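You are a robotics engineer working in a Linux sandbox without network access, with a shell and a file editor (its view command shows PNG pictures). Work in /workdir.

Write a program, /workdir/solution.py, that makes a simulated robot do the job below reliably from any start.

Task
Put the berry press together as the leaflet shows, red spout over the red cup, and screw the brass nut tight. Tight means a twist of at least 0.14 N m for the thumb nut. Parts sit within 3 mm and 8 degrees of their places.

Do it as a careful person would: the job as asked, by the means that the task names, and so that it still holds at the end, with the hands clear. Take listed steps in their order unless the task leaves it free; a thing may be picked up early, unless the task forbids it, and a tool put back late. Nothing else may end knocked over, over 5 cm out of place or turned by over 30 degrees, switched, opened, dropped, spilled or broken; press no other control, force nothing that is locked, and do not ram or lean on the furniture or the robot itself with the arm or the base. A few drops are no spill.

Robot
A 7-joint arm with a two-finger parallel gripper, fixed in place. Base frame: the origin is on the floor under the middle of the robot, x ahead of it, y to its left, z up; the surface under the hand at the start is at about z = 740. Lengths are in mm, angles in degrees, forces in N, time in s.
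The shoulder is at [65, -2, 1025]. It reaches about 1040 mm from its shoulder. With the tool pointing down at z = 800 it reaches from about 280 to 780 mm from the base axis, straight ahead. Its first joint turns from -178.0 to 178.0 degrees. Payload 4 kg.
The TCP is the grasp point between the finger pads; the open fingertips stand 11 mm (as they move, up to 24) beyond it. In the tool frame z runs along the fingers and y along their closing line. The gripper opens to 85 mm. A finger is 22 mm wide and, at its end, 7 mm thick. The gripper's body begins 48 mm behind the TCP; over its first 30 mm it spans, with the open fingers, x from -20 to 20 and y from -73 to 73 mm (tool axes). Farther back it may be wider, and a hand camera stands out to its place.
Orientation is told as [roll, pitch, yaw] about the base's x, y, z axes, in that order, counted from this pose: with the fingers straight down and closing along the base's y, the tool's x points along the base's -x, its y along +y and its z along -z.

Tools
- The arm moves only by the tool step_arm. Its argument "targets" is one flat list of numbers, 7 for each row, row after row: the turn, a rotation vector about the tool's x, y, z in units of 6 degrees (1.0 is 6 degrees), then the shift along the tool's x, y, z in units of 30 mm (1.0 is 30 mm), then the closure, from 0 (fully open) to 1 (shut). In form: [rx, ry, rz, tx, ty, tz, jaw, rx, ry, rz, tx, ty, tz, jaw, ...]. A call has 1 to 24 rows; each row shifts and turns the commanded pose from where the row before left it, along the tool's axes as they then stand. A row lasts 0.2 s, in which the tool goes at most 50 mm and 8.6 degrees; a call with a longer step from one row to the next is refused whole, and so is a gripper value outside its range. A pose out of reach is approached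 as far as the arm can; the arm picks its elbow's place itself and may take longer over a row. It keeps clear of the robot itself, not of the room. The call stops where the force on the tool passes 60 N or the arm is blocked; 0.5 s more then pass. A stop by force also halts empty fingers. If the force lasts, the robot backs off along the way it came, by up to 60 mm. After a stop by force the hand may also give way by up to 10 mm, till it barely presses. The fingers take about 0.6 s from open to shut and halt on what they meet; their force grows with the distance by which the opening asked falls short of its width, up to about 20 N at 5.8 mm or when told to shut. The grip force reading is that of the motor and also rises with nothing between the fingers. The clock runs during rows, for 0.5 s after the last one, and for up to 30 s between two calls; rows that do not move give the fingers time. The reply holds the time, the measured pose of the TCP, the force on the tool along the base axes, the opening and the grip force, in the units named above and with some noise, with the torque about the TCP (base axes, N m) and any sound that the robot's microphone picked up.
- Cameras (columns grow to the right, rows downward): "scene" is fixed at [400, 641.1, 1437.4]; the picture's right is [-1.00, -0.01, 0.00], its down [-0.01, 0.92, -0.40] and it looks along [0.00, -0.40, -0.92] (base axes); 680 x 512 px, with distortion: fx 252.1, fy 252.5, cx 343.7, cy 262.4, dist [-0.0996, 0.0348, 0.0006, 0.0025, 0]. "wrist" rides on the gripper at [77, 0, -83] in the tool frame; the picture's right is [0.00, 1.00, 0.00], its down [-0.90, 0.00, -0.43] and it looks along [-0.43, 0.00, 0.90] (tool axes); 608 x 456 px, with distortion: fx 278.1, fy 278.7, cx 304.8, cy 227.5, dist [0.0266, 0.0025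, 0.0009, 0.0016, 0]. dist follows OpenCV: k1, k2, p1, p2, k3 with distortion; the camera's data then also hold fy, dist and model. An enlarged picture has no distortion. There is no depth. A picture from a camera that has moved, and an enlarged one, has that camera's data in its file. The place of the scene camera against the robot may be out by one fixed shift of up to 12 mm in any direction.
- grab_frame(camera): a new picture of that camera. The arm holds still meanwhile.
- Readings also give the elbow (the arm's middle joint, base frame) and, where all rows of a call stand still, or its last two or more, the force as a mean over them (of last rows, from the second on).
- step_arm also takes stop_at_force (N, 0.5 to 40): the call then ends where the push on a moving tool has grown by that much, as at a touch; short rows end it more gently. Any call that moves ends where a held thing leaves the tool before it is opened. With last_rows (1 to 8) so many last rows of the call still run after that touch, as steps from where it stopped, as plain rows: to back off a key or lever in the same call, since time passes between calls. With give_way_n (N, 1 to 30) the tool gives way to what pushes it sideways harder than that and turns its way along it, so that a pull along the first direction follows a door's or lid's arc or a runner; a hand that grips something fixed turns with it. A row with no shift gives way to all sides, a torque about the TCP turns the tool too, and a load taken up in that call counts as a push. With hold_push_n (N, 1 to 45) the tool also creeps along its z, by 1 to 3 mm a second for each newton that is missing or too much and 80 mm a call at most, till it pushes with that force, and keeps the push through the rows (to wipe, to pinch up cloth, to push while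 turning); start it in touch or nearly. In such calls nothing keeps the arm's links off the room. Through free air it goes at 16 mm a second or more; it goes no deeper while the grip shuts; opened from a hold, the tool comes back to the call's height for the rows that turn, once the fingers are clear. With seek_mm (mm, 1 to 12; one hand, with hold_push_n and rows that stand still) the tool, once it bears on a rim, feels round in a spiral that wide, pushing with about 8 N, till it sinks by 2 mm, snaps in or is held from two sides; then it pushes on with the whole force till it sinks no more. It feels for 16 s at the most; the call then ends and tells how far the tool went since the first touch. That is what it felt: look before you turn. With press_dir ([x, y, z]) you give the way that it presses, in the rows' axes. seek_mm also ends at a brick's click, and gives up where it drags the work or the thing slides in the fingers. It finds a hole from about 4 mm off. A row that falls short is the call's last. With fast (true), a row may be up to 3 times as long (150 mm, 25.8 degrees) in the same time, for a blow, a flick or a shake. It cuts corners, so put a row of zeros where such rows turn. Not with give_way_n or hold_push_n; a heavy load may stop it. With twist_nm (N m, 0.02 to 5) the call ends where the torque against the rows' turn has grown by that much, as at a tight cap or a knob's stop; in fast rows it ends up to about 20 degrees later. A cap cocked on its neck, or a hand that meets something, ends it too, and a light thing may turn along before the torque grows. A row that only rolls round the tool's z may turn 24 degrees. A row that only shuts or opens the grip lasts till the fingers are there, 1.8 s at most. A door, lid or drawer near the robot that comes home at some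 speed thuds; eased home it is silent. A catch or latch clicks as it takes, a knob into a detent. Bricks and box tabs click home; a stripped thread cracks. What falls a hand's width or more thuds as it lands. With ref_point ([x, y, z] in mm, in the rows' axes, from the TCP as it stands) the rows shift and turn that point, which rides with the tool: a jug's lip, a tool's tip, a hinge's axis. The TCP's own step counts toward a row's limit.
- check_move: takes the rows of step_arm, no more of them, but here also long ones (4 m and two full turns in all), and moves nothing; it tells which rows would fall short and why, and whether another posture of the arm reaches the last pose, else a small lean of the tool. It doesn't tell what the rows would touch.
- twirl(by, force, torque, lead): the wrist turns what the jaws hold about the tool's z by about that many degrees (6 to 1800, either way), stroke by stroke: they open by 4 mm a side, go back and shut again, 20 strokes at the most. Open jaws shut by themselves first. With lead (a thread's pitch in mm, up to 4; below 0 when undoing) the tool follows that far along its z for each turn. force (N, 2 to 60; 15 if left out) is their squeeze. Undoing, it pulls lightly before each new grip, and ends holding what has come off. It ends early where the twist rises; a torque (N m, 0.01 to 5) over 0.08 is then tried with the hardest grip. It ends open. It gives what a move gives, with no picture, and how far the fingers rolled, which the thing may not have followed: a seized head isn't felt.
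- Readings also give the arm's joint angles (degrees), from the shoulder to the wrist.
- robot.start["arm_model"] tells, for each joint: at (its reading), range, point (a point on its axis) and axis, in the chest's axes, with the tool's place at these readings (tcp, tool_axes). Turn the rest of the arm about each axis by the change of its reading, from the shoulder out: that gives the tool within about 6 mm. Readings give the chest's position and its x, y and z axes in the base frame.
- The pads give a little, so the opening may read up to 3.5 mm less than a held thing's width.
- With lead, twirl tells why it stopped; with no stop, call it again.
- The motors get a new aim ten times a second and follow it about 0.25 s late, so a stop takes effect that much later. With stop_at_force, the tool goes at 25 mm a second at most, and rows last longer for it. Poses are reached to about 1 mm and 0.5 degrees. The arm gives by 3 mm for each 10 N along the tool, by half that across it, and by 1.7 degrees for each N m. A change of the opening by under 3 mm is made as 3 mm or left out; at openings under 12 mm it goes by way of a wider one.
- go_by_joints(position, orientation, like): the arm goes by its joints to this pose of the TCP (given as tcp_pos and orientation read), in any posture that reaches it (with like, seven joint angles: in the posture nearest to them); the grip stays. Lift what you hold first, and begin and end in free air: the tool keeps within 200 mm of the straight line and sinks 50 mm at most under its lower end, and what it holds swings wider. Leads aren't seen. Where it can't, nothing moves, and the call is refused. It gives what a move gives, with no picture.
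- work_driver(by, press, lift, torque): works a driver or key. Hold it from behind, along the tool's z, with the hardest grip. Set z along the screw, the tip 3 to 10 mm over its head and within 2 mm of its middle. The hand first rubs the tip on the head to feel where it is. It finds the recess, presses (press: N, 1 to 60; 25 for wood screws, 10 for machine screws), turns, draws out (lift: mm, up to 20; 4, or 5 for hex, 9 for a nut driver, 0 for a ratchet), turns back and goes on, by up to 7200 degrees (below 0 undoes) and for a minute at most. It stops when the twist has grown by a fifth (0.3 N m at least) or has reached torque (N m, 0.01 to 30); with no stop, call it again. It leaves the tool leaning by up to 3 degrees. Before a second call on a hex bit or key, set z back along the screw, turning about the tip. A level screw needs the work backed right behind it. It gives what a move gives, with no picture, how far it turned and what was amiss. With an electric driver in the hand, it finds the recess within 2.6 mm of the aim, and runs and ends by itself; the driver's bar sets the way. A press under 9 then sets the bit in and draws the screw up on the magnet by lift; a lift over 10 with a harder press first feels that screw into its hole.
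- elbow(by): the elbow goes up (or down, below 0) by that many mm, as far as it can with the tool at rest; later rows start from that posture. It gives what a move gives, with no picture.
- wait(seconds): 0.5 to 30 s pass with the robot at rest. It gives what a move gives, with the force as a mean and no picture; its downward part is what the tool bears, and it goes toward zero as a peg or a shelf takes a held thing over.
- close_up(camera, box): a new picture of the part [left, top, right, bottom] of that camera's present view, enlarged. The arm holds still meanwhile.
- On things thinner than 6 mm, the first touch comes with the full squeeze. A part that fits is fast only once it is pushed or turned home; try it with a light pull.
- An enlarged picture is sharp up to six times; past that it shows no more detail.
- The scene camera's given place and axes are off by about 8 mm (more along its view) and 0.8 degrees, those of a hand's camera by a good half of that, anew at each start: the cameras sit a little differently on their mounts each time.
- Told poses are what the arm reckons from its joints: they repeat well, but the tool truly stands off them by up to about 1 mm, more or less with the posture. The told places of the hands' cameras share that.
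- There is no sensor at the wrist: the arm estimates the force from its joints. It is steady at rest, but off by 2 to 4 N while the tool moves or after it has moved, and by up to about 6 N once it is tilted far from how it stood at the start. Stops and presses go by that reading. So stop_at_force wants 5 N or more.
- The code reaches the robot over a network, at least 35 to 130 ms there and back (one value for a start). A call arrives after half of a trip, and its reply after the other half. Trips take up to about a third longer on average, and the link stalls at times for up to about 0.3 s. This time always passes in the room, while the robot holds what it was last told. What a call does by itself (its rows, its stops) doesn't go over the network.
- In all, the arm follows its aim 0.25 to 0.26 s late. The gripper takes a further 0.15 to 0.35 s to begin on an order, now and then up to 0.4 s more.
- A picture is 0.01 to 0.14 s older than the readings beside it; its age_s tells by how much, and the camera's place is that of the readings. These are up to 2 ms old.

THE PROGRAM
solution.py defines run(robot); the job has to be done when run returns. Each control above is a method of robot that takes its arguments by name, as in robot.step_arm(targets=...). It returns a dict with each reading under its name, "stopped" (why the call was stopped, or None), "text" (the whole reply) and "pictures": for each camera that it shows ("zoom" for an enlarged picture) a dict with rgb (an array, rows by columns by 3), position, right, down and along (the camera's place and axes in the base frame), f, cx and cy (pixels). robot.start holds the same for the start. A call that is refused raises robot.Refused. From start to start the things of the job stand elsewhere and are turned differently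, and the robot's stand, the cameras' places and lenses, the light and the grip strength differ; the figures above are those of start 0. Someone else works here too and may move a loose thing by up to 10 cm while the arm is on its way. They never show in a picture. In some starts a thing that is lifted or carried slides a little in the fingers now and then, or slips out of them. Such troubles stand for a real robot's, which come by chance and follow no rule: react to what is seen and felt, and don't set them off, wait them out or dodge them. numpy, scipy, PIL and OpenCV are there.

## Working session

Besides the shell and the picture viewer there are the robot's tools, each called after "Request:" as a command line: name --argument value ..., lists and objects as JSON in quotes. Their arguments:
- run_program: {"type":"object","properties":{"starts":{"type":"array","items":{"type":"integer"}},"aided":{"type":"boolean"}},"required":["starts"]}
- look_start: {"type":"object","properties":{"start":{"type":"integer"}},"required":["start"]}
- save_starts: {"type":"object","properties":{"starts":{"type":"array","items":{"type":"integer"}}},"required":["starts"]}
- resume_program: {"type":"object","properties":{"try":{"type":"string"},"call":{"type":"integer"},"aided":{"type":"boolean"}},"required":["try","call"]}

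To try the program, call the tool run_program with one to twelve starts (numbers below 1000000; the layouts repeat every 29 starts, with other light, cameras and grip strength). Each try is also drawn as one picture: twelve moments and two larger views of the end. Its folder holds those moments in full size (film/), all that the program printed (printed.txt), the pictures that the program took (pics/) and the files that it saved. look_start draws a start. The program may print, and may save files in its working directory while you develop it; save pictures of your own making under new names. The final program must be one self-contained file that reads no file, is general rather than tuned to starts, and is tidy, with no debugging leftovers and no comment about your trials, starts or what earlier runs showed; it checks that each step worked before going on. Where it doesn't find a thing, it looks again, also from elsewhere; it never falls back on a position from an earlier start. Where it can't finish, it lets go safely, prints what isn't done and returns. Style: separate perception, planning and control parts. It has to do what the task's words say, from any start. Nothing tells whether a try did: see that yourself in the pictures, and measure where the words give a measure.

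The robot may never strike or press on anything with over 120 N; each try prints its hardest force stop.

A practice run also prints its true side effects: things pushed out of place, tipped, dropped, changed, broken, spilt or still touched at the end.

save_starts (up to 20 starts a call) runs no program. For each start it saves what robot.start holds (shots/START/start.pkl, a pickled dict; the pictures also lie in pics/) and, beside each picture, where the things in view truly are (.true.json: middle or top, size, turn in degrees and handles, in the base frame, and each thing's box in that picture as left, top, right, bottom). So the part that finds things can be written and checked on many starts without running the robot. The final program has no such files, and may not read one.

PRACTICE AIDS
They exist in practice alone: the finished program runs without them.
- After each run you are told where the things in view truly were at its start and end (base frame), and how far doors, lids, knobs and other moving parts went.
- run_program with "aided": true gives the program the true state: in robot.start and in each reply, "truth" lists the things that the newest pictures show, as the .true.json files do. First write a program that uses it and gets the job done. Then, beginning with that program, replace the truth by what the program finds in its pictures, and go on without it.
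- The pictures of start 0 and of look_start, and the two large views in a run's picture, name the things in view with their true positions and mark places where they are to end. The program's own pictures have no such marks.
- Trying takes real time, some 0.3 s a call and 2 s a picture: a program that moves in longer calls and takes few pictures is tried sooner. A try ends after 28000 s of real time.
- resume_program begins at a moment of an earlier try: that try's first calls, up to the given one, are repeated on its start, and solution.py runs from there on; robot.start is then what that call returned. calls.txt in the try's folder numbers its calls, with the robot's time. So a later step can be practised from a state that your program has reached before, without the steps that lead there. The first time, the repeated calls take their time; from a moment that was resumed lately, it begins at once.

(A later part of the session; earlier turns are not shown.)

View /tmp/sh244.png

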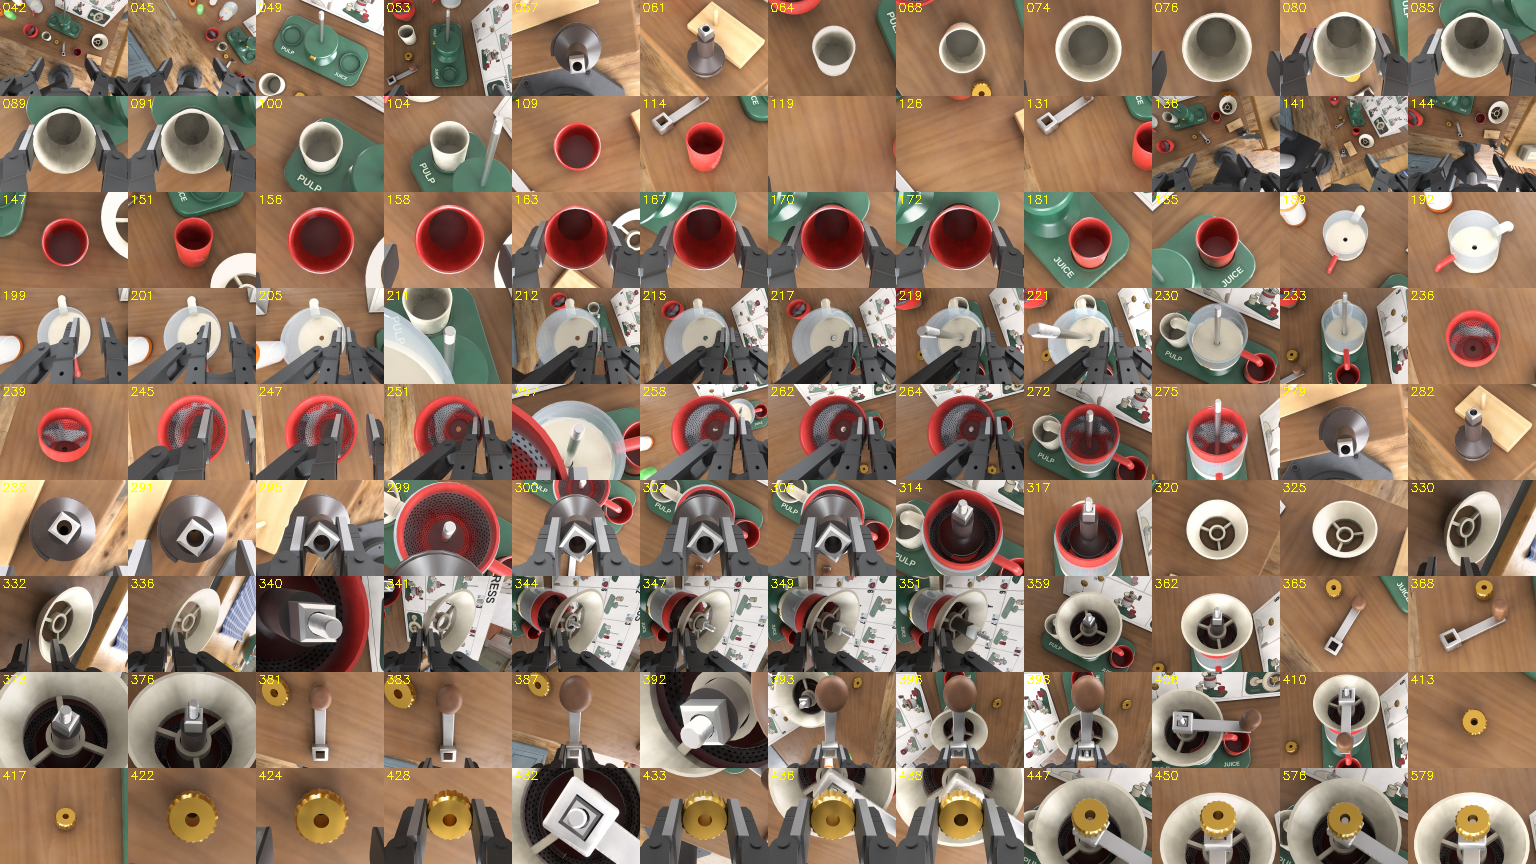

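View /tmp/sh247.png

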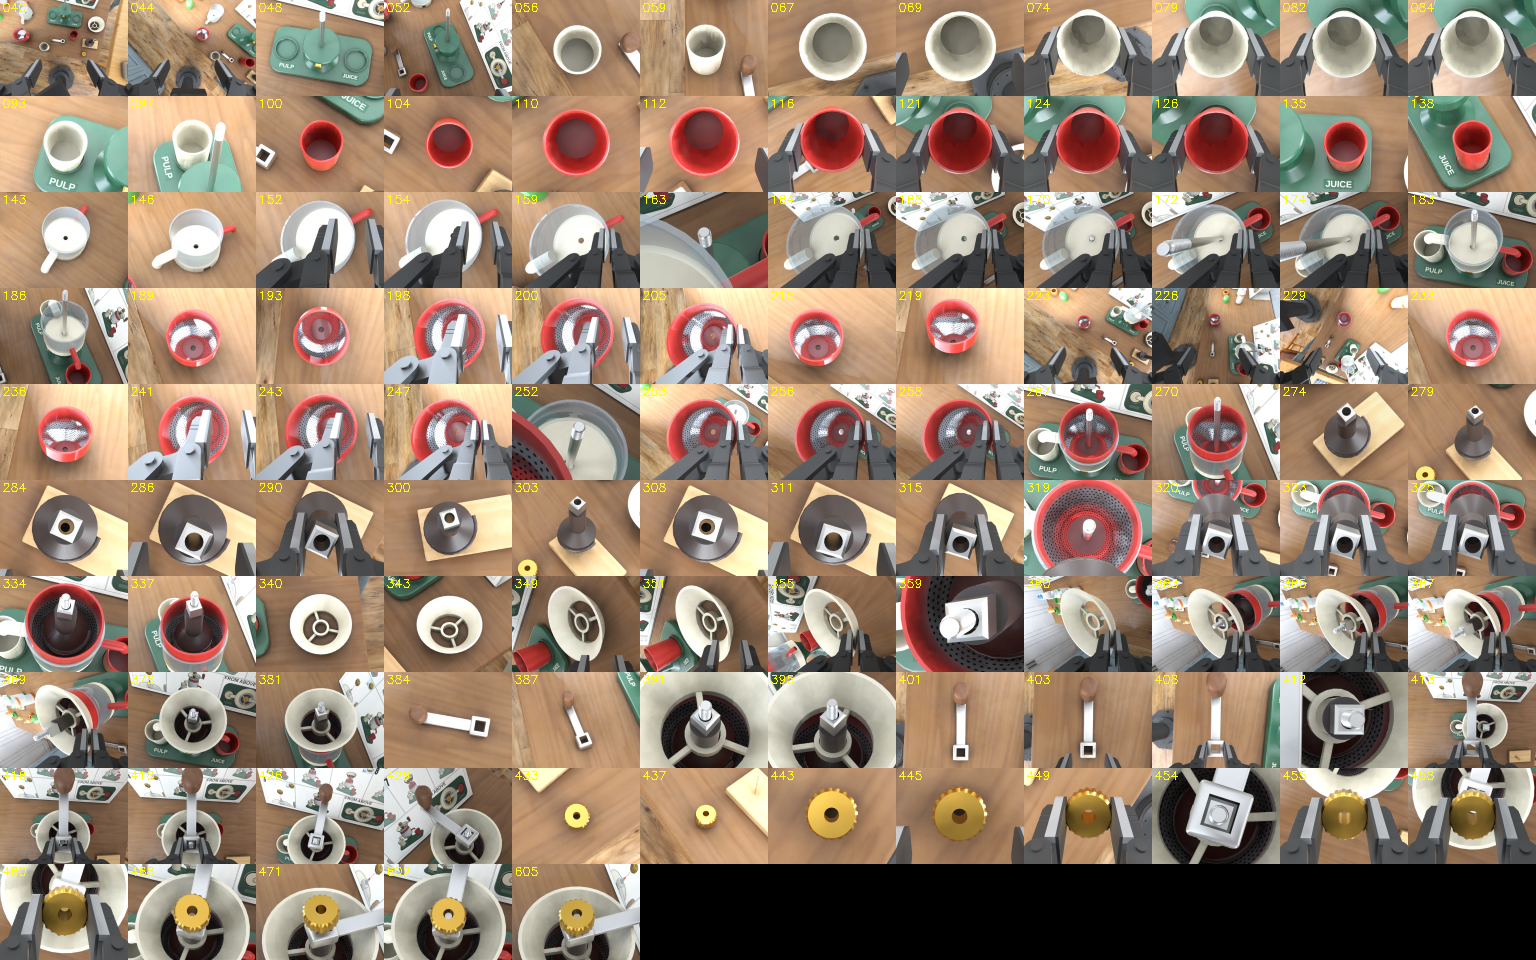

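View /tmp/sh248.png

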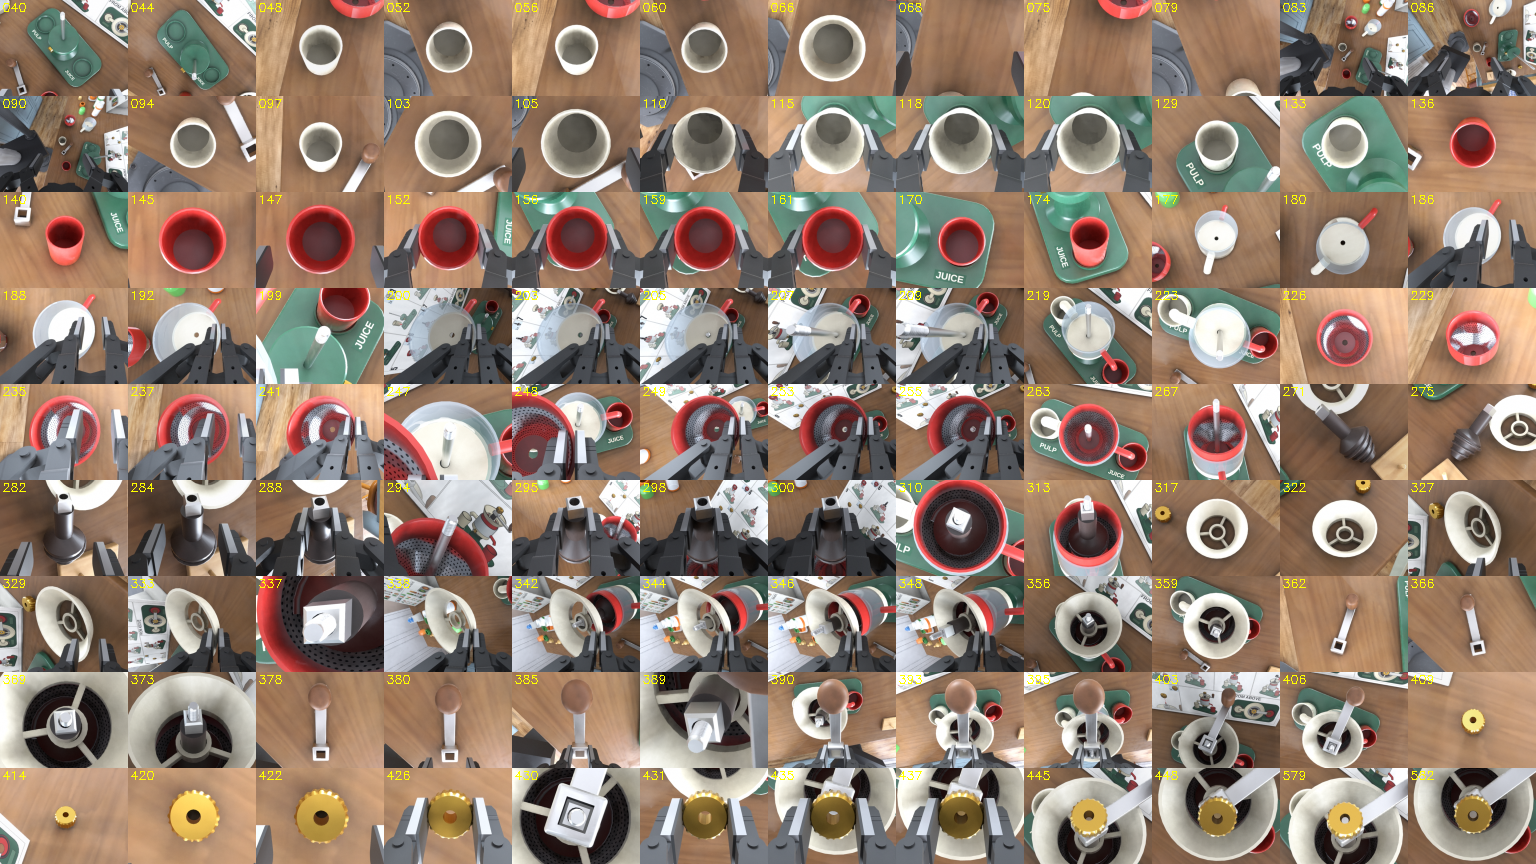

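View /tmp/sh245.png

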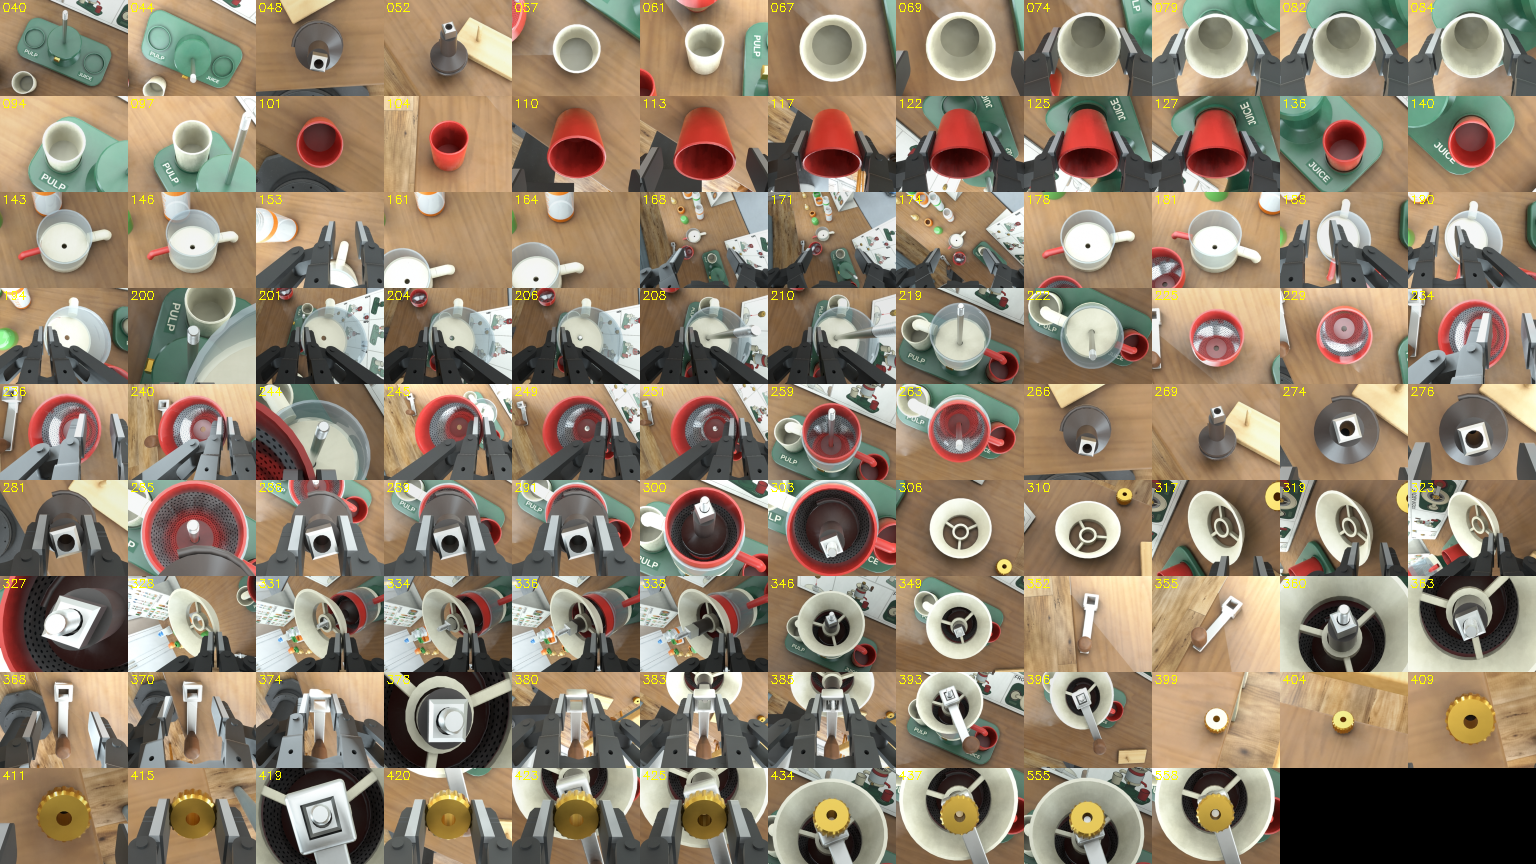

